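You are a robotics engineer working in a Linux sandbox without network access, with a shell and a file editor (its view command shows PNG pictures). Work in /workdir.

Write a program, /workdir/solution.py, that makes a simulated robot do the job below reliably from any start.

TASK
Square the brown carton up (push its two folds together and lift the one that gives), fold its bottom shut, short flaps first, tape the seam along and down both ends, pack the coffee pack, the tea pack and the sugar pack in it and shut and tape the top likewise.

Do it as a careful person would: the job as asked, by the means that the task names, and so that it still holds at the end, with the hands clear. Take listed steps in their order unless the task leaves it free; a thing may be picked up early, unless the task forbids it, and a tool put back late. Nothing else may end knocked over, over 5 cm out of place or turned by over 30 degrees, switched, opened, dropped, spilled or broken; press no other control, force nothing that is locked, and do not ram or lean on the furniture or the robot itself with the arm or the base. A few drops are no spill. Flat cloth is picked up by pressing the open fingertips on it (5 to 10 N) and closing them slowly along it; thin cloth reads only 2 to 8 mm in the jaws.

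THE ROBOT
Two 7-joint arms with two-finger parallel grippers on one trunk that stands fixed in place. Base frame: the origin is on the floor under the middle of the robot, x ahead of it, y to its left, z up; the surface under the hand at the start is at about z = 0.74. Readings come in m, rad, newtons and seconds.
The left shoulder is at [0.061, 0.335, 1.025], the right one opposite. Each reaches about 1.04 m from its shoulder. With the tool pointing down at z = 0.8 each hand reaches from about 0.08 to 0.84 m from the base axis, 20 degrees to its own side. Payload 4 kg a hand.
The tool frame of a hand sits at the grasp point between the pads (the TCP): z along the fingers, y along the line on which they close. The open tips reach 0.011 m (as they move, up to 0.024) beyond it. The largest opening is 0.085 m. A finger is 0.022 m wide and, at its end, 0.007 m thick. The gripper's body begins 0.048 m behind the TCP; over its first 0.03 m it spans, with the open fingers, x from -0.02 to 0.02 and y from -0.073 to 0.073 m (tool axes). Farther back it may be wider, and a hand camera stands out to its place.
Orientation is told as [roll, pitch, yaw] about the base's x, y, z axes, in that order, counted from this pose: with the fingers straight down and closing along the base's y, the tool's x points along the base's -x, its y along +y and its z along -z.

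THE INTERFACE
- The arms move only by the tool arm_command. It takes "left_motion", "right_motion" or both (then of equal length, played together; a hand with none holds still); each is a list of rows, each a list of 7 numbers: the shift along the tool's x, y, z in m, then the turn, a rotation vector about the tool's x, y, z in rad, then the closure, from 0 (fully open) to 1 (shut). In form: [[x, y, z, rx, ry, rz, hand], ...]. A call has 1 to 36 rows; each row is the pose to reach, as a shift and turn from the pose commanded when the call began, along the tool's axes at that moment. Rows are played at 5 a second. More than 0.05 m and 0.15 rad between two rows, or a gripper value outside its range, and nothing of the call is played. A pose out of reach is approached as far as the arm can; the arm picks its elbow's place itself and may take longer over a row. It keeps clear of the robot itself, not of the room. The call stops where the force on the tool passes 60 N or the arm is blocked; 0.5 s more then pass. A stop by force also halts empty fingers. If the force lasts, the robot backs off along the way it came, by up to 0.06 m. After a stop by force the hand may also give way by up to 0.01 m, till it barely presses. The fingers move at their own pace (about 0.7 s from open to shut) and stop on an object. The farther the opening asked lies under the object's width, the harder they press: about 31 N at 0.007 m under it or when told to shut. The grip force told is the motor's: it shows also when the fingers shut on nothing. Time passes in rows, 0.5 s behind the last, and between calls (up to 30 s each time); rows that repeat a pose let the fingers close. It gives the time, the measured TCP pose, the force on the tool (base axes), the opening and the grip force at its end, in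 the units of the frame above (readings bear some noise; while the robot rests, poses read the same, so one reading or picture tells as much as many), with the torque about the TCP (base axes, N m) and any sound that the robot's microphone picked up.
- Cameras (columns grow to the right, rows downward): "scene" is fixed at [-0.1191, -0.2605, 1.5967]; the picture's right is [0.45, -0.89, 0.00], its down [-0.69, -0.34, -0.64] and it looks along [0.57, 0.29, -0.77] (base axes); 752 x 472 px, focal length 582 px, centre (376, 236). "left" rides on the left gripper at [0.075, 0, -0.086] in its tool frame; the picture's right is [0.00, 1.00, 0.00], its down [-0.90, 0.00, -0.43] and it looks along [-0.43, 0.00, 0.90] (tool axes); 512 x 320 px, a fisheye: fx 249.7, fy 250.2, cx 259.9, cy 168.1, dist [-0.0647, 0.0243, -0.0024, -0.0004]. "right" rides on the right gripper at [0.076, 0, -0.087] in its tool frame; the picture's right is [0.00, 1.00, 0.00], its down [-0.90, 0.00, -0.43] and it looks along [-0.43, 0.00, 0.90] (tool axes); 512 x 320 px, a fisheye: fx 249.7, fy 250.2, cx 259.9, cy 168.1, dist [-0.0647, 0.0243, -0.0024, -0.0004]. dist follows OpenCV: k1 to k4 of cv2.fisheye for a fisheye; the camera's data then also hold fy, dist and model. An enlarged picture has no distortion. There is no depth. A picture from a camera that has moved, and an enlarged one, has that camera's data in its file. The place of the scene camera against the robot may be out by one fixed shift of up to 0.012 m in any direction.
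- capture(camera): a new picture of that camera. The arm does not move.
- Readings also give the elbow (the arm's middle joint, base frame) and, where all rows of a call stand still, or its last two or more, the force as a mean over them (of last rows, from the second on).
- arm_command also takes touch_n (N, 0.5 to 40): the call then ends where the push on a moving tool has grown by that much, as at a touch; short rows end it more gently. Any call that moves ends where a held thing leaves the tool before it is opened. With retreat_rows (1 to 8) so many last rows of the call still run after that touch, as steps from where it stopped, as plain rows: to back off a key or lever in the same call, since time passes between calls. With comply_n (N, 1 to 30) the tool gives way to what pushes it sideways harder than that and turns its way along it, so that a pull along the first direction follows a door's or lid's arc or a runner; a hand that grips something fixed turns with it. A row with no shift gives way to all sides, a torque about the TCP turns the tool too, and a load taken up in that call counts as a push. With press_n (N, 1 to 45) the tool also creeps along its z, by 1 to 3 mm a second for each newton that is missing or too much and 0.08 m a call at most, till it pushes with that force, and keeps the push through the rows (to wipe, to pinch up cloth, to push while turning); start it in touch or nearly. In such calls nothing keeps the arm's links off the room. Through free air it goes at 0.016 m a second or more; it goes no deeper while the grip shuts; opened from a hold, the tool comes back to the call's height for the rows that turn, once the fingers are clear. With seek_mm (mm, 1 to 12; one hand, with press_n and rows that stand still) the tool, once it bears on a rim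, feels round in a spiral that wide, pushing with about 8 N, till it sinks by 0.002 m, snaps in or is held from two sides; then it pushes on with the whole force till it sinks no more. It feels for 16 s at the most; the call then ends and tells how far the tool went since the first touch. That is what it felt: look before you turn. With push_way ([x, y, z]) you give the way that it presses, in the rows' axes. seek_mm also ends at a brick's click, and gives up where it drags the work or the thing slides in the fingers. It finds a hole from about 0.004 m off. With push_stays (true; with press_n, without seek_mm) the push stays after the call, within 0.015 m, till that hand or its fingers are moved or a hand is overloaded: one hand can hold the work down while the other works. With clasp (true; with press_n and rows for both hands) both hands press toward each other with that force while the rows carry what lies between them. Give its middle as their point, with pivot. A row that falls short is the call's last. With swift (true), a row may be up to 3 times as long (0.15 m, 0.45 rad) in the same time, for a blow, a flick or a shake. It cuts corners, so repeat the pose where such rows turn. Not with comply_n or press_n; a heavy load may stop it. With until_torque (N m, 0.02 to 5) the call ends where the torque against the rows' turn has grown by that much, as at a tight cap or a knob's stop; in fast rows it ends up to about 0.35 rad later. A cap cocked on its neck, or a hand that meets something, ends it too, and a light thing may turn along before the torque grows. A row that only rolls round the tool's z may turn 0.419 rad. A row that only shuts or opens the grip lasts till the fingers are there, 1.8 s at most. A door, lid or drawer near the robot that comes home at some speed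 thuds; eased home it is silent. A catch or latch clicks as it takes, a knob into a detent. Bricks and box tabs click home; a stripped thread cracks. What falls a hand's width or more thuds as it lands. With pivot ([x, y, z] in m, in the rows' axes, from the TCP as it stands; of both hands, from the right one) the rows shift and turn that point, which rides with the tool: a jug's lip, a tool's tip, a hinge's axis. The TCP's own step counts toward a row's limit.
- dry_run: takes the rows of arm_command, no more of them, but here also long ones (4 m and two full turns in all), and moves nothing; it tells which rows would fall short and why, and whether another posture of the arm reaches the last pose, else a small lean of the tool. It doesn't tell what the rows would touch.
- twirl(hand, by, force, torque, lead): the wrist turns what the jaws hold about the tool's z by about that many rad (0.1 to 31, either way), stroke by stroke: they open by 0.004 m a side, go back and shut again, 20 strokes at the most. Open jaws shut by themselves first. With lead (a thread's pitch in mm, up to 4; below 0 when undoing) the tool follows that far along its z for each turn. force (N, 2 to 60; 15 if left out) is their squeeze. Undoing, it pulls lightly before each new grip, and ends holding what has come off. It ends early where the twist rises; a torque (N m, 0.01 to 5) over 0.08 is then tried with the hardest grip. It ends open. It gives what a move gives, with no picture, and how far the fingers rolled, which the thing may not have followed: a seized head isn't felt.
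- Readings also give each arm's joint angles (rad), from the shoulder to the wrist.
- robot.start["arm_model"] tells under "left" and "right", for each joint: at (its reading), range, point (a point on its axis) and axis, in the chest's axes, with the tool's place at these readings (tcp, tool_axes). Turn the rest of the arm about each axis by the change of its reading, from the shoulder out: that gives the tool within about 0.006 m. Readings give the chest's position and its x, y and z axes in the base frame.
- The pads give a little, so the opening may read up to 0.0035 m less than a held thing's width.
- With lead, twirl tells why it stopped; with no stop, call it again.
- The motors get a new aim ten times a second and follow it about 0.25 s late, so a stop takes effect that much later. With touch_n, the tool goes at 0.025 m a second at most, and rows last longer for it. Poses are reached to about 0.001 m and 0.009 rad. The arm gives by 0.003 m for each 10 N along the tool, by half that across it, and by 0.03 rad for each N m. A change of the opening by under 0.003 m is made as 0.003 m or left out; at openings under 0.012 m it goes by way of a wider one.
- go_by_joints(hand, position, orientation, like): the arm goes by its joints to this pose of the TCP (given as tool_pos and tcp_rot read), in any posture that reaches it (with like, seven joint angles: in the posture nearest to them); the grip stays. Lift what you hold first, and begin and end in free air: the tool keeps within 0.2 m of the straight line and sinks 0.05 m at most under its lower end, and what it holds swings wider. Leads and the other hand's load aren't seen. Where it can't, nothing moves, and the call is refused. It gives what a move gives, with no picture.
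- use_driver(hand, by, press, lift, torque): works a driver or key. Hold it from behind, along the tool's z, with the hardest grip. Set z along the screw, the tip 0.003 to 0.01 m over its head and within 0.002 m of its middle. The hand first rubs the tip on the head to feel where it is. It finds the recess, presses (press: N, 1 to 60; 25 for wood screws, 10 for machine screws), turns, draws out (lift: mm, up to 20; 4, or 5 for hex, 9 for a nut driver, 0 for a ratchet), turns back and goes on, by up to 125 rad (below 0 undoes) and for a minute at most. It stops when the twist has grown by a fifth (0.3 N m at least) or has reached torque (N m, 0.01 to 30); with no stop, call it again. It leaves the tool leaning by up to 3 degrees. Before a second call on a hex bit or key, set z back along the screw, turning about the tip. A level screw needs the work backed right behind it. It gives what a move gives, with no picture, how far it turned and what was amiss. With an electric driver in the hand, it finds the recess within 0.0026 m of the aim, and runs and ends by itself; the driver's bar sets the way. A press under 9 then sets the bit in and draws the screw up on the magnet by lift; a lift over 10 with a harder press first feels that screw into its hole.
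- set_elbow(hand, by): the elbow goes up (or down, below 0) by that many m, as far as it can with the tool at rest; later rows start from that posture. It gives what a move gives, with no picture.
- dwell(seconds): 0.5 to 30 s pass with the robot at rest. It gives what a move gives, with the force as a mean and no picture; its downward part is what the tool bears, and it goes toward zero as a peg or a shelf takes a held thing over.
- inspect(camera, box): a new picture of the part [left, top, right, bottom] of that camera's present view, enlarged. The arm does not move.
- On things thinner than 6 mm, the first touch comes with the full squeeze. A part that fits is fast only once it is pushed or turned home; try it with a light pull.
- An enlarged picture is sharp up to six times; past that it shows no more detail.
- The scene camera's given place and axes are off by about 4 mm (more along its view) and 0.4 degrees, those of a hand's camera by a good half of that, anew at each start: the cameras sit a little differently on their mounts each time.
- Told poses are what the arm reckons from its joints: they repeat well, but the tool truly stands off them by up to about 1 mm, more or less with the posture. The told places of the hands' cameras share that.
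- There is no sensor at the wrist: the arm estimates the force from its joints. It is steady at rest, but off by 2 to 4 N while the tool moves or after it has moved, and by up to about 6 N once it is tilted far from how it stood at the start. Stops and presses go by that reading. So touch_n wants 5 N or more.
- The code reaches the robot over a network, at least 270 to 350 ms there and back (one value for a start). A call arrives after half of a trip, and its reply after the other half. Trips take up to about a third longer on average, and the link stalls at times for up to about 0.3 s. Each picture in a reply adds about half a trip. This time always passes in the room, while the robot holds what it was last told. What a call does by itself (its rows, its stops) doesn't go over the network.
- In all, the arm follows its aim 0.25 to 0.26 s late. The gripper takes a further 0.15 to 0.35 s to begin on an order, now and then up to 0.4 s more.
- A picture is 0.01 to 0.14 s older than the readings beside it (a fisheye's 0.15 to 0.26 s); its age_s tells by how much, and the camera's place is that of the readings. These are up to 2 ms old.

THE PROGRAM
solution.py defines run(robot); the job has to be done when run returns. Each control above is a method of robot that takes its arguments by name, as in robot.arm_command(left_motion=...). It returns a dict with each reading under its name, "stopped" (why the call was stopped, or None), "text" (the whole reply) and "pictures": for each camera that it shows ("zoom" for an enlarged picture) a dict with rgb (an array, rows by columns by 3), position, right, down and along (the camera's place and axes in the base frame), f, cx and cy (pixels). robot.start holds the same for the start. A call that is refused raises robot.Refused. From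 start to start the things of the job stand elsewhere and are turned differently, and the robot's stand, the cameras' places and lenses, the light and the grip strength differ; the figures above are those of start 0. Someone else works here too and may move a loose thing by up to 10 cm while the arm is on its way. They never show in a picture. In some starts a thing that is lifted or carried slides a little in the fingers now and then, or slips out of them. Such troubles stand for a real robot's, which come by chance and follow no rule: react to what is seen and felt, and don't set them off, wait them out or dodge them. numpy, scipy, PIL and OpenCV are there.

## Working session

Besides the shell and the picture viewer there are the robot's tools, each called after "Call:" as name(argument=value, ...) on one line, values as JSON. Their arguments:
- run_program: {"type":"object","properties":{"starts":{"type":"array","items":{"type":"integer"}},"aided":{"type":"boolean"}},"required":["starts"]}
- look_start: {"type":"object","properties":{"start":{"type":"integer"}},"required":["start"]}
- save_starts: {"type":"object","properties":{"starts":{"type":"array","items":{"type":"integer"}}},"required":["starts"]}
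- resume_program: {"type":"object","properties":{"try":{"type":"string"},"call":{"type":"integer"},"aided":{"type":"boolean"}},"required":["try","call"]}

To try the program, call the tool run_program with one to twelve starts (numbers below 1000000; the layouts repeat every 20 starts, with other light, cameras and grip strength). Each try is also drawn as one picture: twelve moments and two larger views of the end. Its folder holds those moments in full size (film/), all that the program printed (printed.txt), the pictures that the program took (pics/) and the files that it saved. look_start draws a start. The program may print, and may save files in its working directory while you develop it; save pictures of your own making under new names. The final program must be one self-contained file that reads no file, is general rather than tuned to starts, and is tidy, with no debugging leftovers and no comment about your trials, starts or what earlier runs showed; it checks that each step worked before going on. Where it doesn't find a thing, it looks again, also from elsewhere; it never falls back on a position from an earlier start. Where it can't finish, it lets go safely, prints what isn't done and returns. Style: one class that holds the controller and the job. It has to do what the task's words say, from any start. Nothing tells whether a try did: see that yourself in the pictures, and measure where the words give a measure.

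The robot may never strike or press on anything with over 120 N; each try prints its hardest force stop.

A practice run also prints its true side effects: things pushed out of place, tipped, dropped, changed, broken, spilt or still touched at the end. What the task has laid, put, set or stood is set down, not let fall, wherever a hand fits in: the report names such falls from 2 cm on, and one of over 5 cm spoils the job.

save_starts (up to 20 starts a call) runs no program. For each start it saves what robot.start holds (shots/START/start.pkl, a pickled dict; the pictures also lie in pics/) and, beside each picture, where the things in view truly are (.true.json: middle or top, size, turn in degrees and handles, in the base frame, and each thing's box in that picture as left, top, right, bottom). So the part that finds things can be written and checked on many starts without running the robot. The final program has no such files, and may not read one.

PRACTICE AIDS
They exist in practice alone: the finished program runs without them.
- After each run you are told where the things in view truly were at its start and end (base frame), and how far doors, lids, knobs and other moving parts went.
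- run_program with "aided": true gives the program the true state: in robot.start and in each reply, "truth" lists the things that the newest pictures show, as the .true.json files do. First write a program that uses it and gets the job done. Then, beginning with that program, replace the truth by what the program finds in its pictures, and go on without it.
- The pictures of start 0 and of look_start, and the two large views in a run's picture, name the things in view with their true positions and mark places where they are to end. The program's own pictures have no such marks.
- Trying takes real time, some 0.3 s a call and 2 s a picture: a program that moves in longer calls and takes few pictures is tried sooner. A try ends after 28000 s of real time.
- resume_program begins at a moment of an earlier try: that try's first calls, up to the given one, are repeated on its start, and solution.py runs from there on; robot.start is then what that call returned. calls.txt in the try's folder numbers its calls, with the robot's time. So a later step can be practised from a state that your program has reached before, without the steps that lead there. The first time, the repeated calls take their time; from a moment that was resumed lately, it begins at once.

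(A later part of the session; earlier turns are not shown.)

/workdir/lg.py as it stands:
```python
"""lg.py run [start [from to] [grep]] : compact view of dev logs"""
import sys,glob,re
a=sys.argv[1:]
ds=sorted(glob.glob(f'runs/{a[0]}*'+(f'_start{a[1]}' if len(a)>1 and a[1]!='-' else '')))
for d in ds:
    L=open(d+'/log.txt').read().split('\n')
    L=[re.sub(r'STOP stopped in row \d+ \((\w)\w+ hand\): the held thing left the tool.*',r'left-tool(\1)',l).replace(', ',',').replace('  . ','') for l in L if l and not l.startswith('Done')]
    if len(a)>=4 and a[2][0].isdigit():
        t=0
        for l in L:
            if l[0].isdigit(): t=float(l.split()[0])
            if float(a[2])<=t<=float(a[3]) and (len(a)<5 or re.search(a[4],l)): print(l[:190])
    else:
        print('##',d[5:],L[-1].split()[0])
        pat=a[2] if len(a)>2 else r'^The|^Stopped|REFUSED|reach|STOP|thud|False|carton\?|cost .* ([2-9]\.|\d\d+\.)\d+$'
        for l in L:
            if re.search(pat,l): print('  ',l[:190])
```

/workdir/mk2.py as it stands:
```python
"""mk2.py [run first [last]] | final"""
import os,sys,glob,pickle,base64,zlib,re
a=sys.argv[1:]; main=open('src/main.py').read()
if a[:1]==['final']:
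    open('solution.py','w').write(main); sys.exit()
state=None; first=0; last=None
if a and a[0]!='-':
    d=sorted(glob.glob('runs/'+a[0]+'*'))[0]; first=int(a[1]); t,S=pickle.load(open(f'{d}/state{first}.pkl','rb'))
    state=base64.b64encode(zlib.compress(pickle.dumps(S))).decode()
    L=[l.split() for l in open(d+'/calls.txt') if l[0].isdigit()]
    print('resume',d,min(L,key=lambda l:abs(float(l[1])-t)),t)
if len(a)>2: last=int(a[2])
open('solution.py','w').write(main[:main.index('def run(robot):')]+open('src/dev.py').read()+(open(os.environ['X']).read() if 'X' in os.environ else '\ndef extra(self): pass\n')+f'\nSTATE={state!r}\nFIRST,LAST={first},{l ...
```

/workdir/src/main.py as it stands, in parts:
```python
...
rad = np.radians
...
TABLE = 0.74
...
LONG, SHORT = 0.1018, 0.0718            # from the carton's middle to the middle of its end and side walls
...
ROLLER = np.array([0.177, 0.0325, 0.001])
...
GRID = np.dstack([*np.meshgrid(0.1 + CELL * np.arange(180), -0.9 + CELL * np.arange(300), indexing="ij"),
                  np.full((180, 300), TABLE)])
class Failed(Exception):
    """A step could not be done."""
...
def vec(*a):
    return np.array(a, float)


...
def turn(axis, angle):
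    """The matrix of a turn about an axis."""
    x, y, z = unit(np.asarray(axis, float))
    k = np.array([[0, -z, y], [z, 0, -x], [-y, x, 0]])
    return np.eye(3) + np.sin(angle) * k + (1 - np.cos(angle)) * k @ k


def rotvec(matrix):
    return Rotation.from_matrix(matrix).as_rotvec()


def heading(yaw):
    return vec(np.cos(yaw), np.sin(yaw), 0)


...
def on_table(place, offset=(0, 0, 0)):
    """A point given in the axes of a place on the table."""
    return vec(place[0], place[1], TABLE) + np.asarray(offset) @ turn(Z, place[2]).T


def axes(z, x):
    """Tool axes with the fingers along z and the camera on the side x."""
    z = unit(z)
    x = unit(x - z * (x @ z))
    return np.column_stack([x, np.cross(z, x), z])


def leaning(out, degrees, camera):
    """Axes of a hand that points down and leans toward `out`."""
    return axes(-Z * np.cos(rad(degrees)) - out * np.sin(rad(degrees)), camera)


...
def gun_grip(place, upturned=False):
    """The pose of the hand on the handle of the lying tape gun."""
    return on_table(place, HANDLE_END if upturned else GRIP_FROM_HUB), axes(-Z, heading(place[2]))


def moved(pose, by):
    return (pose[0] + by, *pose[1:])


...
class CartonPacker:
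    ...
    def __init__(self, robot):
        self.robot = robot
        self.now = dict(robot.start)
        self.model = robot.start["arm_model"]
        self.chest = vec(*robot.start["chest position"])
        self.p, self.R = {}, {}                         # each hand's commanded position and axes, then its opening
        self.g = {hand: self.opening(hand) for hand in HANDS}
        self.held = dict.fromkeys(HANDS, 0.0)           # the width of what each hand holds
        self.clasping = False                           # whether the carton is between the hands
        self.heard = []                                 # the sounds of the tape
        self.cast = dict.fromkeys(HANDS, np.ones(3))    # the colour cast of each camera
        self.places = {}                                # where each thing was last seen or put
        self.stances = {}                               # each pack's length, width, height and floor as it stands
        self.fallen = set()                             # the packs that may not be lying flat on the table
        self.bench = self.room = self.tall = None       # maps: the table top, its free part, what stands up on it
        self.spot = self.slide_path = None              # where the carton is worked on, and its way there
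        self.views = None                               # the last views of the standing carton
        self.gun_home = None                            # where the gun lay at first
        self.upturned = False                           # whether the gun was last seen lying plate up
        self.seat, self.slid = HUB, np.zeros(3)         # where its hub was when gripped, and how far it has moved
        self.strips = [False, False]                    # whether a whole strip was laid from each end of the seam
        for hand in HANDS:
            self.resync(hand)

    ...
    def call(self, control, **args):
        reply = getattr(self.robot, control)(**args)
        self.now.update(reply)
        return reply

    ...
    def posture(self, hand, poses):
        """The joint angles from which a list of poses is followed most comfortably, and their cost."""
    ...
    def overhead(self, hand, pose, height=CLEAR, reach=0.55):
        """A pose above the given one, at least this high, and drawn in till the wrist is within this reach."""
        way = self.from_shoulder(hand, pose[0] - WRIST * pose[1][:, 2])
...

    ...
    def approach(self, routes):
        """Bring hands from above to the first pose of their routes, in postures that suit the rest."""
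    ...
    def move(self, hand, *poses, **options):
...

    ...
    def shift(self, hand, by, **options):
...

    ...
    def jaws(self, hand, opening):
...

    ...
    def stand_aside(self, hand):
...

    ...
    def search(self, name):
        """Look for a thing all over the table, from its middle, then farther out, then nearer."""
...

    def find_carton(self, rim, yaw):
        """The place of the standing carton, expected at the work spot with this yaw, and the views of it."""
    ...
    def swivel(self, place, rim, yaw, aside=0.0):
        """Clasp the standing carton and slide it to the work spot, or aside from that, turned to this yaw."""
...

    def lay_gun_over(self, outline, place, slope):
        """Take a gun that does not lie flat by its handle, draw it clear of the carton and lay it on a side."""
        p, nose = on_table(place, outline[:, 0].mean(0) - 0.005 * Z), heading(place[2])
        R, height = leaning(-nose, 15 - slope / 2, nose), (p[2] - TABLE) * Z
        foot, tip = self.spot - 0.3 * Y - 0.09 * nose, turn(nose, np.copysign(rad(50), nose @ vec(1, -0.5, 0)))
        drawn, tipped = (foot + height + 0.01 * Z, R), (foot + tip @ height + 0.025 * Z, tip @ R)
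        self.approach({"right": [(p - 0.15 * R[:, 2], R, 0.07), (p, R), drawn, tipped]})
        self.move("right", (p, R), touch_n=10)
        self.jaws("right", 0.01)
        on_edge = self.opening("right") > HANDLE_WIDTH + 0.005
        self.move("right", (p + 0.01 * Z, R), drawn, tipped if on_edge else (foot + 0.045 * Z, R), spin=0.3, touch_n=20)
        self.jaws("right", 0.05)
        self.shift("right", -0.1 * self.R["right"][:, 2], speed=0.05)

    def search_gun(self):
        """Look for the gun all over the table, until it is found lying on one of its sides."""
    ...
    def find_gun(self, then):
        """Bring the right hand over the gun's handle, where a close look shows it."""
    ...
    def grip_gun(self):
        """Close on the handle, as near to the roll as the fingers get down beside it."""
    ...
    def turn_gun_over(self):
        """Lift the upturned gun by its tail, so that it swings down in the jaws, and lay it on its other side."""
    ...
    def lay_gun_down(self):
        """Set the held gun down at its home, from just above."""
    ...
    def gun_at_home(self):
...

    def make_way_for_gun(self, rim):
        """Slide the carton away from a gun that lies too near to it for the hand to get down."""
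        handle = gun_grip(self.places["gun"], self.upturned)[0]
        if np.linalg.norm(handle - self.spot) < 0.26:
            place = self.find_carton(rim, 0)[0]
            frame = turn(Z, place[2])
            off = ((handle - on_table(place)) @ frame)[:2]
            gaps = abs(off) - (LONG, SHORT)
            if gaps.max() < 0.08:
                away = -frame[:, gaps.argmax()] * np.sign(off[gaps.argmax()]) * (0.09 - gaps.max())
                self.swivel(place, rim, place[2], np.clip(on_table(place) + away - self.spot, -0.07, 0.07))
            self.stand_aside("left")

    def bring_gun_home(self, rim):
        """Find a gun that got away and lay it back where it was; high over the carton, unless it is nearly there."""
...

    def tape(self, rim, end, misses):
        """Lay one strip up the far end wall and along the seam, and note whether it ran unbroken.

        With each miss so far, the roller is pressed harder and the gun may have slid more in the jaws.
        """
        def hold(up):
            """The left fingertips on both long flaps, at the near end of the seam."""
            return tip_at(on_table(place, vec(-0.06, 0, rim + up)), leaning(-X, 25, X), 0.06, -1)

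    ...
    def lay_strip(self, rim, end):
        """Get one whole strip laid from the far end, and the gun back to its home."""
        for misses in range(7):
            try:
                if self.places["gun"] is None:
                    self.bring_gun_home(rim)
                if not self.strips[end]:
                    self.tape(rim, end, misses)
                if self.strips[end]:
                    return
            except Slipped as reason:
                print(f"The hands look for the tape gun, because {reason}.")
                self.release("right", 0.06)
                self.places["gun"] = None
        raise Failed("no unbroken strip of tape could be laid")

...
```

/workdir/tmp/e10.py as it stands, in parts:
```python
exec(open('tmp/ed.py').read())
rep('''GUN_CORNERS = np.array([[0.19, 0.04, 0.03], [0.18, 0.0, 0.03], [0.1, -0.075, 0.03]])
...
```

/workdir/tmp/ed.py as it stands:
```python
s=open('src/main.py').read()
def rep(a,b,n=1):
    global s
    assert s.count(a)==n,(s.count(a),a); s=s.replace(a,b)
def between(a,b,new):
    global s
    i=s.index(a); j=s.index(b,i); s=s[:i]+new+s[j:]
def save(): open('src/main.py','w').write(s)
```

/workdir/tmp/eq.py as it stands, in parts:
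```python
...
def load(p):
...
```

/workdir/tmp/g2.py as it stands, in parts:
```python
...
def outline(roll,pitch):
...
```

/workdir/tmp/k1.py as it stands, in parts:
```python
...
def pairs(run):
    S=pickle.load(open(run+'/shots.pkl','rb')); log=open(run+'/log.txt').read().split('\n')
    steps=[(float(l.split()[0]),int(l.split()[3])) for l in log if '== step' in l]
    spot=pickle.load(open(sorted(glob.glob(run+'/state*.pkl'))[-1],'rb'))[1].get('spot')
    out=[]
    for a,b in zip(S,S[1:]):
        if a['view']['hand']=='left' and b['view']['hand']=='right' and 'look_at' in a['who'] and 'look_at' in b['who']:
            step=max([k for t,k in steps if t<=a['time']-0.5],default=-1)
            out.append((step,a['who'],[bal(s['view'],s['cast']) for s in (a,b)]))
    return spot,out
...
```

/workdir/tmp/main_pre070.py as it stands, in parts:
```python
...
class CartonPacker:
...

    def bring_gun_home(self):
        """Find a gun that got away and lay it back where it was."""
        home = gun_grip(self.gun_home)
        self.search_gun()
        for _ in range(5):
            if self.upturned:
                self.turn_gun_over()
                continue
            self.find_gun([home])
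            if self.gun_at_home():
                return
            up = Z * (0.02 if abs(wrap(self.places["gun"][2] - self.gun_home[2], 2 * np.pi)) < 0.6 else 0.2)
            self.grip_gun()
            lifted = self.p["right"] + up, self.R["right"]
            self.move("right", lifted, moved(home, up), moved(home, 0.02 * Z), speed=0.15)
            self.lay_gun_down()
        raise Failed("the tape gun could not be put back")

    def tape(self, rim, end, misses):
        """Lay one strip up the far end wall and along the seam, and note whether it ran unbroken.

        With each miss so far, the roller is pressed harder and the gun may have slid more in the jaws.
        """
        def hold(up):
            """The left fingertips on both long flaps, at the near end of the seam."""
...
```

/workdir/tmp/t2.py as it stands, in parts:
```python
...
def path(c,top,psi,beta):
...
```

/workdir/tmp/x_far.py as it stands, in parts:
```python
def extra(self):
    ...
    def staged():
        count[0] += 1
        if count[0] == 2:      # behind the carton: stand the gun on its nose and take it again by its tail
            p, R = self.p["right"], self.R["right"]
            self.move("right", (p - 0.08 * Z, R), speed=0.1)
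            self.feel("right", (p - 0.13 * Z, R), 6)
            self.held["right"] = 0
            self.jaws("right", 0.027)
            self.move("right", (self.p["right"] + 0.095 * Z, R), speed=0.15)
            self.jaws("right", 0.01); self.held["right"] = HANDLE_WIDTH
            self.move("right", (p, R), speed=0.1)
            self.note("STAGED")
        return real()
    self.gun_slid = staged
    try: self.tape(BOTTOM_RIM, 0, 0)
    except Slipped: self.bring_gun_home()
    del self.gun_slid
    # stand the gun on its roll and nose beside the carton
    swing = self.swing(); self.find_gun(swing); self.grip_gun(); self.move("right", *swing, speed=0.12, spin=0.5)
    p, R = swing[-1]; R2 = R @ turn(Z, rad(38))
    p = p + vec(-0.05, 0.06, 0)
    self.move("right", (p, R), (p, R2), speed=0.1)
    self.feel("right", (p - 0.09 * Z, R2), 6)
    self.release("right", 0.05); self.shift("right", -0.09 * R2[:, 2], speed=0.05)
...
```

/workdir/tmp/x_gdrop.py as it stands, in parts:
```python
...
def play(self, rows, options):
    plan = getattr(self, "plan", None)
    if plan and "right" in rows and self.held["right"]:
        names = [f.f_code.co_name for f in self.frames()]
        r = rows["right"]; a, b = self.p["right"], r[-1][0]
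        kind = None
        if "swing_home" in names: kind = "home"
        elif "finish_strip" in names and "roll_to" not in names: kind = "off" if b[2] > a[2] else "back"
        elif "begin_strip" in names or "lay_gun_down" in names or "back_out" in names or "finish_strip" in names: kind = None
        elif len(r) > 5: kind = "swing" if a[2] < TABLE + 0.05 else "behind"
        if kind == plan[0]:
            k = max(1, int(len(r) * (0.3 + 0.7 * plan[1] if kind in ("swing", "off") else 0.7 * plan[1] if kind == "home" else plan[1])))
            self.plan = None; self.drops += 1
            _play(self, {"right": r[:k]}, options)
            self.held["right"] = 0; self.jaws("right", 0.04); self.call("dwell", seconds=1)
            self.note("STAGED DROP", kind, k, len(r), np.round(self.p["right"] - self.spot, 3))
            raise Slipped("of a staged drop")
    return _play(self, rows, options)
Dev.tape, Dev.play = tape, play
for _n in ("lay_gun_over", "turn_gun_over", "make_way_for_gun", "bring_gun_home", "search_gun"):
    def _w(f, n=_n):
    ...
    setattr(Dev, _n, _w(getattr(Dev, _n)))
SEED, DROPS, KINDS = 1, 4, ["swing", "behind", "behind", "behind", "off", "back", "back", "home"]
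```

```bash
cd /workdir && python3 lg.py 078 - 'STAGED|>> (lay|turn|make)|^Stopped' | cut -c1-150
```

```text
## 078_start400 Stopped,because
   493 STAGED DROP swing 25 31 [ 0.019 -0.331  0.194]
   520 >> lay_gun_over -14 [[0.41,-0.146,0.772]] -102.0 90
   571 >> lay_gun_over -14 [[0.41,-0.146,0.772]] -102.0 90
   649 >> lay_gun_over -14 [[0.41,-0.146,0.772]] -102.0 90
   699 >> lay_gun_over -14 [[0.41,-0.146,0.772]] -102.0 90
   Stopped,because the gun is nowhere to be seen. Not done: tape the bottom; turn the carton upright; pack the coffee,the tea and the sugar; fold the 
## 078_start401 Stopped,because
   510 STAGED DROP back 9 12 [ 0.01  -0.239  0.28 ]
   535 >> lay_gun_over 0 [[0.444,-0.37,0.772]] 180.0 90
   597 >> make_way_for_gun [[0.628,-0.427,0.769]] 135.0 0
   642 >> make_way_for_gun [[0.436,-0.505,0.789]] 3.0 0
   844 STAGED DROP off 2 6 [-0.058  0.002  0.38 ]
   897 >> lay_gun_over 50 [[0.417,-0.257,0.908]] -90.0 90
   998 >> make_way_for_gun [[0.184,-0.413,0.769]] -31.0 0
   1046 >> make_way_for_gun [[0.184,-0.413,0.769]] -31.0 0
   1095 >> make_way_for_gun [[0.184,-0.413,0.769]] -31.0 0
   1143 >> make_way_for_gun [[0.184,-0.413,0.769]] -31.0 0
   1191 >> make_way_for_gun [[0.184,-0.413,0.769]] -31.0 0
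   1240 >> make_way_for_gun [[0.184,-0.413,0.769]] -31.0 0
   Stopped,because no unbroken strip of tape could be laid. Not done: tape the bottom; turn the carton upright; pack the coffee,the tea and the sugar;
## 078_start402 Stopped,because
   545 STAGED DROP back 9 12 [ 0.012 -0.241  0.282]
   572 >> lay_gun_over -14 [[0.564,-0.207,0.772]] -173.0 90
   636 >> make_way_for_gun [[0.678,-0.266,0.769]] 148.0 0
   682 >> make_way_for_gun [[0.439,-0.359,0.788]] 3.0 0
   1542 STAGED DROP home 4 31 [ 0.02 -0.33  0.21]
   1569 >> lay_gun_over -14 [[0.483,-0.168,0.772]] -116.0 90
   Stopped,because the gun is nowhere to be seen. Not done: tape the top; extra
## 078_start403 Stopped,because
   515 STAGED DROP off 2 6 [-0.056  0.004  0.38 ]
   540 >> lay_gun_over 0 [[0.611,-0.138,1.088]] -120.0 89
   593 >> lay_gun_over 0 [[0.611,-0.138,1.088]] -120.0 89
   666 >> lay_gun_over 0 [[0.362,-0.257,0.754]] -164.0 89
   721 >> lay_gun_over 0 [[0.362,-0.257,0.754]] -164.0 89
   777 >> lay_gun_over 0 [[0.362,-0.257,0.754]] -164.0 89
   835 >> lay_gun_over 0 [[0.362,-0.262,0.754]] -166.0 90
   Stopped,because the gun is nowhere to be seen. Not done: tape the bottom; turn the carton upright; pack the coffee,the tea and the sugar; fold the 
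## 078_start404 Stopped,because
   498 STAGED DROP back 9 12 [ 0.009 -0.24   0.28 ]
   523 >> lay_gun_over -14 [[0.486,-0.451,0.772]] 163.0 90
   585 >> lay_gun_over 50 [[0.497,-0.482,0.908]] 149.0 90
   644 >> make_way_for_gun [[0.47,-0.638,0.758]] 126.0 174
   644 >> turn_gun_over [[0.47,-0.638,0.758]] 126.0 174
   736 >> make_way_for_gun [[0.45,-0.509,0.769]] 90.0 0
   778 >> make_way_for_gun [[0.404,-0.551,0.789]] 16.0 0
   1007 STAGED DROP behind 7 21 [ 0.108 -0.203  0.211]
   1033 >> lay_gun_over 50 [[0.529,-0.349,0.908]] 179.0 90
   1094 >> make_way_for_gun [[0.547,-0.615,0.76]] 136.0 175
   1094 >> turn_gun_over [[0.547,-0.615,0.76]] 136.0 175
   1180 >> make_way_for_gun [[0.452,-0.54,0.769]] 90.0 0
   1221 >> make_way_for_gun [[0.403,-0.551,0.789]] 16.0 0
   1854 STAGED DROP back 6 11 [-0.    -0.15   0.281]
   1905 >> lay_gun_over 0 [[0.364,-0.533,0.774]] 137.0 172
   1974 >> lay_gun_over 0 [[0.382,-0.522,0.767]] 146.0 178
   2029 >> lay_gun_over 0 [[0.38,-0.387,0.765]] 146.0 180
   2097 >> lay_gun_over 0 [[0.388,-0.401,0.767]] 149.0 179
   2165 >> lay_gun_over 0 [[0.394,-0.413,0.767]] 153.0 178
   Stopped,because the gun is nowhere to be seen. Not done: tape the top; extra
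## 078_start405 Stopped,because
   474 STAGED DROP swing 15 31 [ 0.006 -0.345  0.105]
   501 >> make_way_for_gun [[0.349,-0.353,0.769]] -55.0 0
   535 >> make_way_for_gun [[0.361,-0.43,0.789]] 1.0 0
   816 STAGED DROP behind 20 21 [ 0.161 -0.002  0.269]
   Stopped,because the gun is nowhere to be seen. Not done: tape the bottom; turn the carton upright; pack the coffee,the tea and the sugar; fold the 
## 078_start406 Stopped,because
   551 STAGED DROP back 8 12 [ 0.003 -0.208  0.303]
   577 >> make_way_for_gun [[0.49,-0.39,0.761]] -172.0 176
   596 >> turn_gun_over [[0.49,-0.39,0.761]] -172.0 176
   667 >> make_way_for_gun [[0.452,-0.551,0.769]] 90.0 0
   709 >> make_way_for_gun [[0.43,-0.541,0.79]] 6.0 1
   913 STAGED DROP off 2 5 [-0.055  0.005  0.395]
   939 >> lay_gun_over 0 [[0.609,-0.14,1.088]] -78.0 89
   1015 >> lay_gun_over 0 [[0.609,-0.14,1.088]] -78.0 89
   1072 >> lay_gun_over 0 [[0.378,-0.315,0.763]] -175.0 125
   1130 >> lay_gun_over 0 [[0.378,-0.315,0.763]] -175.0 125
   1186 >> lay_gun_over 0 [[0.378,-0.315,0.763]] -175.0 125
   1251 >> lay_gun_over -14 [[0.378,-0.328,0.763]] -176.0 125
   Stopped,because the gun is nowhere to be seen. Not done: tape the bottom; turn the carton upright; pack the coffee,the tea and the sugar; fold the 
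## 078_start407 Stopped,because
   519 STAGED DROP behind 17 21 [ 0.163 -0.006  0.211]
   Stopped,because the gun is nowhere to be seen. Not done: tape the bottom; turn the carton upright; pack the coffee,the tea and the sugar; fold the 
## 078_start408 Stopped,because
   552 STAGED DROP home 7 35 [ 0.022 -0.332  0.194]
   576 >> lay_gun_over -14 [[0.464,-0.164,0.772]] -99.0 90
   623 >> lay_gun_over -14 [[0.464,-0.164,0.772]] -99.0 90
   698 >> lay_gun_over -14 [[0.464,-0.164,0.772]] -99.0 90
   745 >> lay_gun_over -14 [[0.464,-0.164,0.772]] -99.0 90
   795 >> lay_gun_over -14 [[0.464,-0.164,0.772]] -99.0 90
   Stopped,because the gun is nowhere to be seen. Not done: tape the bottom; turn the carton upright; pack the coffee,the tea and the sugar; fold the 
## 078_start409 Stopped,because
   503 STAGED DROP swing 19 29 [ 0.03  -0.334  0.163]
   528 >> lay_gun_over -14 [[0.42,-0.229,0.772]] -72.0 90
   592 >> lay_gun_over -14 [[0.42,-0.229,0.772]] -72.0 90
   658 >> lay_gun_over -14 [[0.42,-0.229,0.772]] -72.0 90
   725 >> lay_gun_over -14 [[0.42,-0.229,0.772]] -72.0 90
   789 >> lay_gun_over -14 [[0.42,-0.229,0.772]] -72.0 90
   856 >> lay_gun_over -14 [[0.42,-0.229,0.772]] -72.0 90
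   Stopped,because the gun is nowhere to be seen. Not done: tape the bottom; turn the carton upright; pack the coffee,the tea and the sugar; fold the 
## 078_start410 Stopped,because
   432 STAGED DROP swing 10 31 [ 0.084 -0.368  0.064]
   460 >> make_way_for_gun [[0.478,-0.479,0.769]] -36.0 0
   495 >> make_way_for_gun [[0.528,-0.548,0.789]] 7.0 0
   773 STAGED DROP behind 4 21 [ 0.071 -0.258  0.211]
   800 >> lay_gun_over 50 [[0.496,-0.409,0.908]] -180.0 90
   860 >> make_way_for_gun [[0.557,-0.62,0.76]] 140.0 175
   860 >> turn_gun_over [[0.557,-0.62,0.76]] 140.0 175
   949 >> lay_gun_over 15 [[0.449,-0.513,0.769]] 91.0 0
   1008 >> make_way_for_gun [[0.449,-0.513,0.769]] 91.0 0
   1051 >> make_way_for_gun [[0.527,-0.549,0.788]] 7.0 0
   1954 STAGED DROP behind 2 18 [ 0.046 -0.293  0.21 ]
   1980 >> lay_gun_over 50 [[0.473,-0.442,0.908]] -179.0 90
   2040 >> make_way_for_gun [[0.558,-0.626,0.759]] 138.0 175
   2040 >> turn_gun_over [[0.558,-0.626,0.759]] 138.0 175
   2128 >> make_way_for_gun [[0.45,-0.539,0.769]] 90.0 0
   2169 >> make_way_for_gun [[0.527,-0.549,0.789]] 7.0 0
   2442 STAGED DROP behind 15 18 [ 0.16  -0.042  0.212]
   2470 >> lay_gun_over 35 [[0.793,-0.185,0.885]] -173.0 90
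   Stopped,because the gun is nowhere to be seen. Not done: tape the top; extra
## 078_start411 Stopped,because
   606 STAGED DROP home 18 32 [ 0.024 -0.377  0.098]
   631 >> make_way_for_gun [[0.492,-0.385,0.769]] -54.0 0
   665 >> make_way_for_gun [[0.51,-0.544,0.788]] 11.0 1
   866 STAGED DROP off 2 6 [-0.055 -0.001  0.381]
   Stopped,because the gun is nowhere to be seen. Not done: tape the bottom; turn the carton upright; pack the coffee,the tea and the sugar; fold the 
```

```bash
cd /workdir && cat endv.py; ls runs/078_start400/film; python3 - <<'E'
from lib import *
import glob
f=[sorted(glob.glob(d+'/film/*'))[-1] for d in sorted(glob.glob('runs/078_*'))]
print(f[:2])
E
```

```text
"""endv.py RUN : for each start the last two looks at the carton (both end walls) and the last film frame"""
import sys,glob,cv2,numpy as np
rows=[]
for d in sorted(glob.glob('runs/'+sys.argv[1]+'_start*')):
    if len(sys.argv)>2 and d.split('start')[1] not in sys.argv[2:]: continue
    f=sorted(glob.glob(d+'/pics/*.png'),key=lambda x:int(x.split('/')[-1].split('_')[0]))[-2:]
    ims=[cv2.resize(cv2.imread(x)[90:290,176:346],(170,200)) for x in f]
    im=cv2.imread(sorted(glob.glob(d+'/film/*'))[-1]); ims.append(cv2.resize(im,(300,200),interpolation=cv2.INTER_AREA))
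    r=np.hstack(ims); cv2.putText(r,d.split('start')[1],(3,14),0,0.5,(0,255,255),2); rows.append(r)
if len(rows)%2: rows.append(rows[0]*0)
cv2.imwrite('tmp/a.png',np.vstack([np.hstack(rows[i:i+2]) for i in range(0,len(rows),2)]))
00_0s.png
01_36s.png
02_81s.png
03_110s.png
04_138s.png
05_174s.png
06_258s.png
07_323s.png
08_419s.png
09_519s.png
10_721s.png
11_813s.png
['runs/078_start400/film/11_813s.png', 'runs/078_start401/film/11_1265s.png']
```

```bash
cd /workdir && cat > tmp/dv.py <<'E'
"""dv.py RUN [which drop] [starts]: the views after a staged drop"""
import sys,glob,pickle,re,cv2,numpy as np
a=sys.argv[1:]; rows=[]
for d in sorted(glob.glob('runs/'+a[0]+'_start*')):
    if len(a)>2 and d.split('start')[1] not in a[2:]: continue
    T=[float(l.split()[0]) for l in open(d+'/log.txt') if 'STAGED DROP' in l]
    if not T: continue
    t=T[int(a[1]) if len(a)>1 else -1]
    S=[s for s in pickle.load(open(d+'/shots.pkl','rb')) if s['time']>t][:4]
    ims=[np.ascontiguousarray(s['view']['rgb'][:,86:426,::-1]) for s in (S[1],S[3])]
    r=np.hstack(ims); r=cv2.resize(r,None,fx=.75,fy=.75,interpolation=cv2.INTER_AREA); cv2.putText(r,d.split('start')[1],(3,14),0,0.5,(0,255,255),2); rows.append(r)
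while len(rows)%3: rows.append(rows[0]*0)
cv2.imwrite('tmp/a.png',np.vstack([np.hstack(rows[i:i+3]) for i in range(0,len(rows),3)]))
E
python3 tmp/dv.py 078
```

```text
(no output)
```

View /workdir/tmp/a.png

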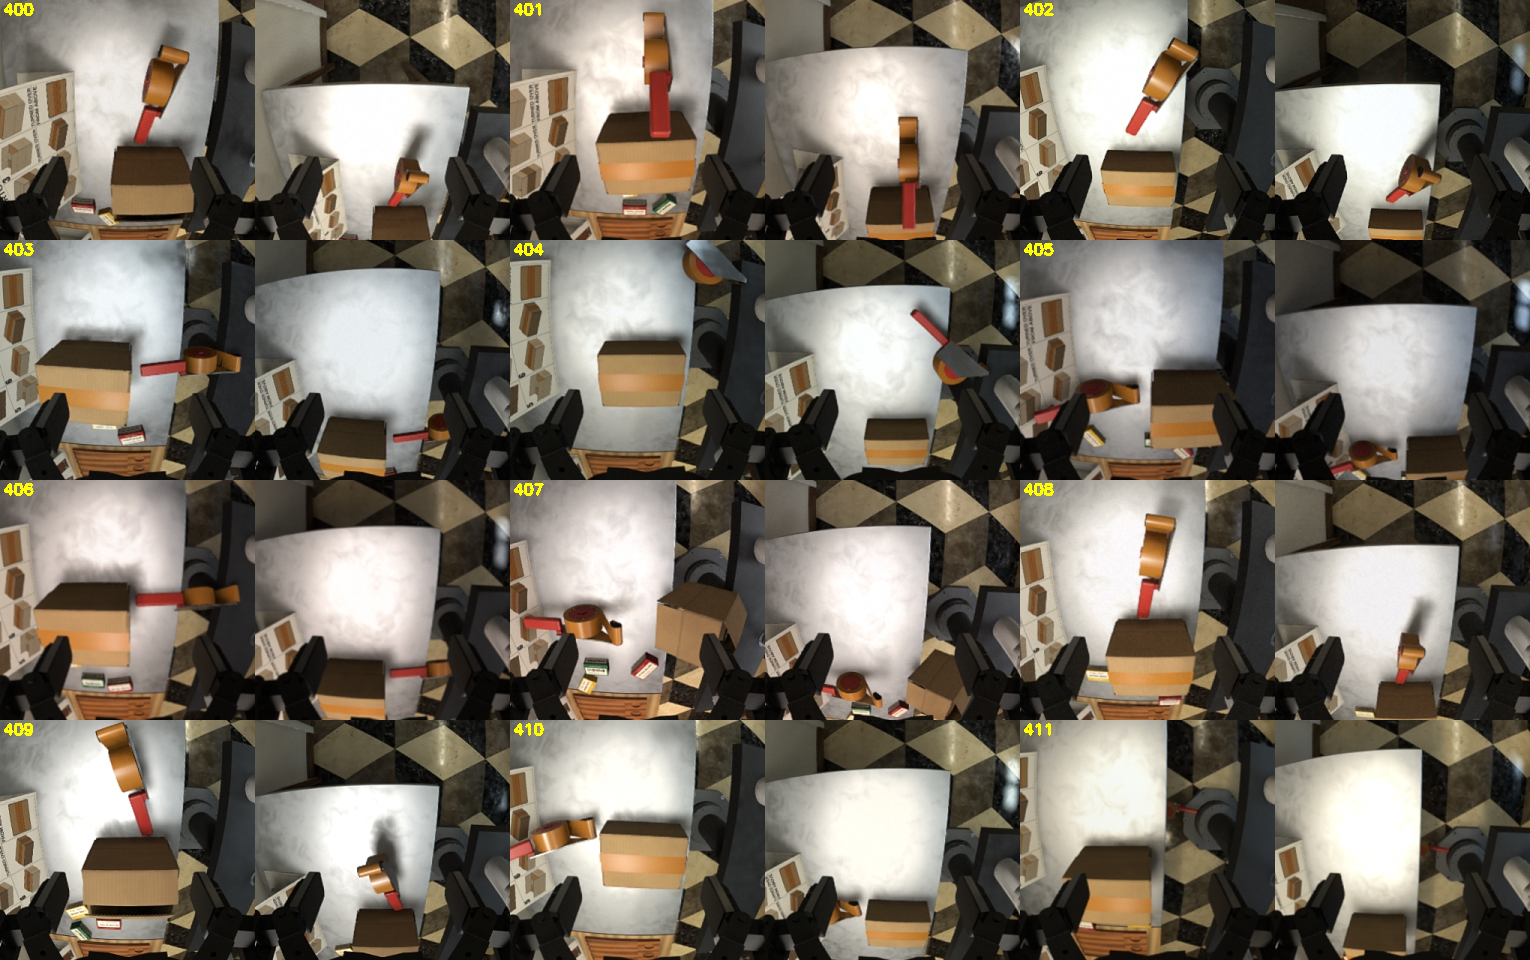

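```bash
cd /workdir && cat > tmp/nat.py <<'E'
import glob,pickle,re,numpy as np
n=0
for d in sorted(glob.glob('runs/0[4-7]*')):
    if d[5:8] in('078',) : continue
    try: L=open(d+'/log.txt').read().split('\n')
    except: continue
    if not any('== step 0' in l for l in L): continue
    n+=1
    spot=[l for l in L if ' spot [' in l]
    if not spot: continue
    sp=np.array(re.findall(r'-?[\d.]+',spot[0].split('spot')[1])[:3],float)
    S=None
    for i,l in enumerate(L):
        if l.startswith('The ') and 'gun' in l and ('lost' in l or 'slipped' in l):
            p=[x for x in L[:i] if ' r[' in x][-1]; t=float(p.split()[0])
            pos=np.array(eval(re.search(r' r(\[.*?\])',p).group(1)))-sp
            if S is None: S=pickle.load(open(d+'/shots.pkl','rb'))
            g=[x for s in S if t<s['time']<t+40 for x in s['truth'] if x['name']=='red tape gun']
            print(d[5:],int(t),p.split()[2],np.round(pos,2),*( [np.round(np.array(g[0]['handles'][0])-sp,2),g[0]['yaw'],g[0]['tilt']] if g else ['unseen']),'FAIL' if any(x.startswith('Stopped') for x in L) else '')
print(n)
E
python3 tmp/nat.py
```

```text
046_start100 728 tape [-0.01 -0.24  0.19] [-0.02 -0.11  0.03] -114.0 0 
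046_start100 1539 tape [-0.02 -0.25  0.17] [-0.12 -0.2   0.03] -58.0 0 
046_start106 1739 tape [ 0.16 -0.01  0.21] [0.2  0.07 0.03] -111.0 0 FAIL
047_start112 499 tape [ 0.   -0.25  0.17] [-0.09 -0.08  0.03] -81.0 0 FAIL
056_start130 415 tape [ 0.01 -0.24  0.17] [-0.01 -0.15  0.03] -87.0 0 
056_start135 1247 tape [ 0.   -0.24  0.18] [-0.05 -0.07  0.13] -98.0 40 
057_start123 1644 tape [ 0.02 -0.34  0.16] [-0.06 -0.17  0.03] -80.0 0 
057_start135 1224 tape [ 0.02 -0.35  0.16] [-0.05 -0.17  0.03] -86.0 0 
057_start135 1482 tape [ 0.02 -0.35  0.14] [-0.1  -0.25  0.03] -67.0 0 
058_start151 1701 tape [ 0.02 -0.34  0.17] [-0.02 -0.24  0.03] -83.0 0 
058_start152 802 tape [ 0.02 -0.34  0.17] [ 0.   -0.17  0.03] -111.0 0 
058_start159 1843 tape [ 0.03 -0.34  0.13] [ 0.09 -0.2   0.03] -128.0 90 FAIL
058_start162 486 tape [ 0.02 -0.33  0.2 ] [-0.04 -0.19  0.03] -104.0 0 
069_start145 511 tape [ 0.02 -0.33  0.21] [-0.02 -0.15  0.03] -117.0 0 
077_start347 470 tape [ 0.16 -0.01  0.21] [0.14 0.08 0.03] -93.0 0 FAIL
077_start349 570 tape [ 0.02 -0.33  0.21] [-0.04 -0.14  0.03] -102.0 0 
077_start358 1344 tape [ 0.02 -0.33  0.21] [-0.02 -0.17  0.03] -106.0 0 
109
```

```bash
cd /workdir && python3 lg.py 078 401 897 1046 | cut -c1-170 | grep -v "^.* cost" | head -40; echo; python3 lg.py 078 402 1569 1640 | cut -c1-170| head -14; echo; python3 lg.py 078 400 520 560 | cut -c1-170 | head; echo; python3 lg.py 078 404 1854 1990 | cut -c1-170 | head -30; grep -h " spot " runs/078_start40[124]/log.txt
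```

```text
897 >> lay_gun_over 50 [[0.417,-0.257,0.908]] -90.0 90
930 lay_gun_over r[0.4154,-0.2562,0.9022] F[-0.3,0.7,2.4] w0.0699
938 lay_gun_over r[0.3613,-0.331,0.8987] F[-1.4,1.3,8.8] w0.034 ! right hand out of reach,approached as far as the arm can: row 10 (row 10: joint 4 at its end (1 is at th
943 lay_gun_over r[0.3258,-0.3486,0.9862] F[0.8,-0.2,0.6] w0.0499
998 find gun True [0.311,-0.456,-0.52] [0.91,0.16] err [0.6,1.5] 1.2
998 >> make_way_for_gun [[0.184,-0.413,0.769]] -31.0 0
1010 find gun True [0.309,-0.455,-0.533] [0.97] err [-0.9,2.5] 0.5
1012 grip_gun r[0.2355,-0.4426,0.8701] F[0.2,1.5,2.5] w0.0499
1019 grip_gun r[0.2366,-0.443,0.8166] F[-1.7,0.8,2.0] w0.0499 ! right hand out of reach,approached as far as the arm can: row 3 (row 3: joint 4 at its end (1 is at the sh
The hands look for the tape gun,because the tape gun is not in the jaws.
1021 >> bring_gun_home
1021 >> search_gun
1046 find gun True [0.31,-0.456,-0.519] [0.88,0.17] err [0.2,1.8] 1.3
1046 >> make_way_for_gun [[0.184,-0.413,0.769]] -31.0 0

1569 find gun(up) False [0.0,0.0,0.0] [0.26,0.26,0.22] 
1569 >> lay_gun_over -14 [[0.483,-0.168,0.772]] -116.0 90
1569 cost right lay_gun_over [ 0.7  0.6  0.3  1.   0.1  1.9 -2.5] 16.68
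1591 lay_gun_over r[0.4804,-0.1689,0.7629] F[1.1,1.1,2.0] w0.0704
1599 lay_gun_over r[0.538,-0.202,0.7785] F[3.2,0.0,-4.3] w0.0335 ! right hand out of reach,approached as far as the arm can: row 17 (row 17: joint 6 at its end (1 is at t
1601 lay_gun_over r[0.5378,-0.2021,0.7799] F[1.6,-1.2,-2.7] w0.0524 ! right hand out of reach,approached as far as the arm can: row 1 (row 1: joint 6 at its end (1 is at 
1603 rise r[0.479,-0.2143,0.8937] F[3.0,1.2,-0.9] w0.05 ! left-tool(r)
1605 rise r[0.4091,-0.2302,1.0276] F[1.8,-1.2,-0.2] w0.05 ! right hand out of reach,approached as far as the arm can: row 5 (row 5: joint 6 at its end (1 is at the should

520 find gun(up) False [0.0,0.0,0.0] [0.33,0.3,0.25,0.16] 
520 >> lay_gun_over -14 [[0.41,-0.146,0.772]] -102.0 90
537 lay_gun_over r[0.4226,-0.0986,0.8927] F[1.0,0.6,-0.2] w0.0703 ! touch
542 lay_gun_over r[0.4191,-0.1145,0.8548] F[-0.5,-0.2,5.8] w0.0092 ! touch
548 lay_gun_over r[0.4272,-0.0821,0.9459] F[0.7,0.5,-1.1] w0.0505

1854 finish_strip l[0.3903,0.086,0.9852] F[0.3,0.1,-3.8] w0.0613 r[0.449,-0.286,1.0185] F[-2.6,-0.9,0.2] w0.0397
1854 STAGED DROP back 6 11 [-0.    -0.15   0.281]
The hands look for the tape gun,because of a staged drop.
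1855 >> bring_gun_home
1855 >> search_gun
1879 find gun(up) False [0.0,0.0,0.0] [0.24,0.2] 
1905 find gun(up) False [0.0,0.0,0.0] [0.34,0.29] 
1905 >> lay_gun_over 0 [[0.364,-0.533,0.774]] 137.0 172
1931 lay_gun_over r[0.3575,-0.5336,0.7603] F[3.0,-0.6,-1.1] w0.0705
1936 lay_gun_over r[0.3818,-0.5222,0.7664] F[-1.6,-2.3,-0.8] w0.0232 ! touch
1941 lay_gun_over r[0.4054,-0.5367,0.8631] F[2.9,-0.7,-1.3] w0.0508
1974 find gun(up) False [0.0,0.0,0.0] [0.46,0.16] 
1974 >> lay_gun_over 0 [[0.382,-0.522,0.767]] 146.0 178
1974 cost right lay_gun_over [-0.3 -0.1  0.2  1.9  0.1  1.1 -0.1] 1.61
37 spot [ 0.415 -0.12   0.74 ] edge 0.255 left 0.27
36 spot [0.485 0.025 0.74 ] edge 0.36 left 0.37
36 spot [ 0.45  -0.135  0.74 ] edge 0.31 left 0.27
```

```bash
cd /workdir && python3 - <<'E'
exec(open('tmp/ed.py').read())
rep('''        self.strips = [False, False]                    # whether a whole strip was laid from each end of the seam
''','''        self.rim, self.strips = None, None              # the seam's height, and if a whole strip runs from each end
''')
between('    def make_way_for_gun(self, rim):','    def tape(self','''    def bring_gun_home(self):
        """Find a gun that got away and lay it back where it was; high over the carton, unless it is nearly there."""
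        home = gun_grip(self.gun_home)
        self.search_gun()
        for _ in range(5):
            self.make_way(gun_grip(self.places["gun"], self.upturned)[0])
            if self.upturned:
                self.turn_gun_over()
                continue
            self.find_gun([home])
            if self.gun_at_home():
                return
            self.grip_gun()
            here = self.p["right"], self.R["right"]
            way = [moved(here, 0.02 * Z), moved(home, 0.02 * Z)]
            if here[0][1] > self.spot[1] - 0.15 or np.linalg.norm(rotvec(here[1].T @ home[1])) > 0.6:
                height = 0.3 if here[0][1] > self.spot[1] - 0.15 else 0.23
                over = [self.overhead("right", pose, TABLE + height, 0.63) for pose in (here, home)]
                way[1:1] = [moved(here, 0.15 * Z), *over, moved(home, 0.15 * Z)]
            self.move("right", *way, speed=0.15)
            self.lay_gun_down()
        raise Failed("the tape gun could not be put back")

''')
rep("self.bring_gun_home(rim)","self.bring_gun_home()")
between('    def lay_gun_over(self','        self.move("right", (p, R), touch_n=10)\n        self.jaws("right", 0.01)','''    def make_way(self, handle):
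        """Slide the carton away from a point of the gun's handle that is too near to it for the hand to get there."""
        if np.linalg.norm(handle - self.spot) > 0.25:
            return
        place = self.find_carton(self.rim, 0)[0]
        frame = turn(Z, place[2])
        off = ((handle - on_table(place)) @ frame)[:2]
        gaps = abs(off) - (LONG, SHORT)
        if gaps.max() < 0.08:
            away = -frame[:, gaps.argmax()] * np.sign(off[gaps.argmax()]) * (0.09 - gaps.max())
            self.swivel(place, self.rim, place[2], np.clip(on_table(place) + away - self.spot, -0.08, 0.08))
        self.stand_aside("left")

    def lay_gun_over(self, outline, place, slope):
        """Take a gun that does not lie flat by its handle, draw it clear of the carton and lay it on a side."""
        p, nose = on_table(place, outline[:, 0].mean(0) - 0.005 * Z), heading(place[2])
        R, height = leaning(-nose, 15 - slope / 2, nose), (p[2] - TABLE) * Z
        foot = vec(max(0.47, GRID[self.bench][:, 0].min() + 0.19), self.spot[1] - 0.3, TABLE) - 0.09 * nose
        drawn = foot + height + 0.01 * Z, R
        tipped = min(((foot + tip @ height + 0.025 * Z, tip @ R) for tip in (turn(nose, rad(50)), turn(nose, rad(-50)))),
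                     key=lambda pose: self.posture("right", [(p, R), drawn, pose])[1])
        if slope <= 0:
            self.make_way(on_table(place, -0.02 * X))
        self.approach({"right": [(p - 0.15 * R[:, 2], R, 0.07), (p, R), drawn, tipped]})
''')
rep('''        self.strips = [False, False]
        leaving''','''        self.rim, self.strips = rim, [False, False]
        leaving''')
save()
x=open('tmp/x_gdrop.py').read()
x=x.replace('''self.held["right"] = 0; self.jaws("right", 0.04); self.call("dwell", seconds=1)''','''p, R = self.p["right"], self.R["right"]
            if R[2, 2] > -0.15:      # upright: lean its tail the way of the fingers
                T = turn(R[:, 1], rad(self.rng.uniform(6, 20))); nose = p + R @ ROLLER
                self.move("right", (nose + T @ (p - nose), T @ R))
            self.held["right"] = 0; self.jaws("right", 0.0245)
            self.shift("right", -0.05 * self.R["right"][:, 2], speed=0.15); self.call("dwell", seconds=1)''')
x=x.replace('"make_way_for_gun"','"make_way"').replace('''SEED, DROPS, KINDS = 1, 4, ["swing", "behind", "behind", "behind", "off", "back", "back", "home"]''','''SEED, DROPS, KINDS = 1, 4, ["swing", "behind", "behind", "behind", "back", "home"]''')
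open('tmp/x_gdrop.py','w').write(x)
E
python3 tmp/lint.py 120 | tail -3
python3 - <<'E'
import sys; sys.path.insert(0,'/workdir/src')
from main import *
R=axes(Y,-Z); T=turn(R[:,1],rad(15)); print(np.round(T@R,2), 'tail dir', -(T@R)[:,0])
E
```

```text
no doc: [('vec', 1), ('unit', 1), ('rotvec', 1), ('heading', 1), ('wrap', 1), ('moved', 1), ('closure', 1), ('morph', 1), ('run', 1), ('__init__', 22), ('call', 3), ('measured', 2), ('opening', 1), ('force', 1), ('move', 1), ('shift', 1), ('jaws', 1), ('release', 2), ('stand_aside', 1), ('look', 1), ('in_carton', 1), ('gun_at_home', 2), ('steps', 9)]
long Counter({120: 1}) 1565
1270 121         tipped = min(((foot + tip @ height + 0.025 * Z, tip @ R) for tip in (turn(nose, rad(50)), turn(nose, rad(-50)))),
[[ 0.   -1.    0.  ]
 [-0.26  0.    0.97]
 [-0.97  0.   -0.26]] tail dir [-0.          0.25881905  0.96592583]
```

```bash
cd /workdir && python3 - <<'E'
exec(open('tmp/ed.py').read())
rep('''        tipped = min(((foot + tip @ height + 0.025 * Z, tip @ R) for tip in (turn(nose, rad(50)), turn(nose, rad(-50)))),
                     key=lambda pose: self.posture("right", [(p, R), drawn, pose])[1])
''','''        ways = [(foot + tip @ height + 0.025 * Z, tip @ R) for tip in (turn(nose, rad(50)), turn(nose, rad(-50)))]
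        tipped = min(ways, key=lambda pose: self.posture("right", [(p, R), drawn, pose])[1])
''')
save()
E
python3 tmp/lint.py 120 | tail -1; X=tmp/x_gdrop.py python3 mk2.py
```

```text
long Counter() 1565
```

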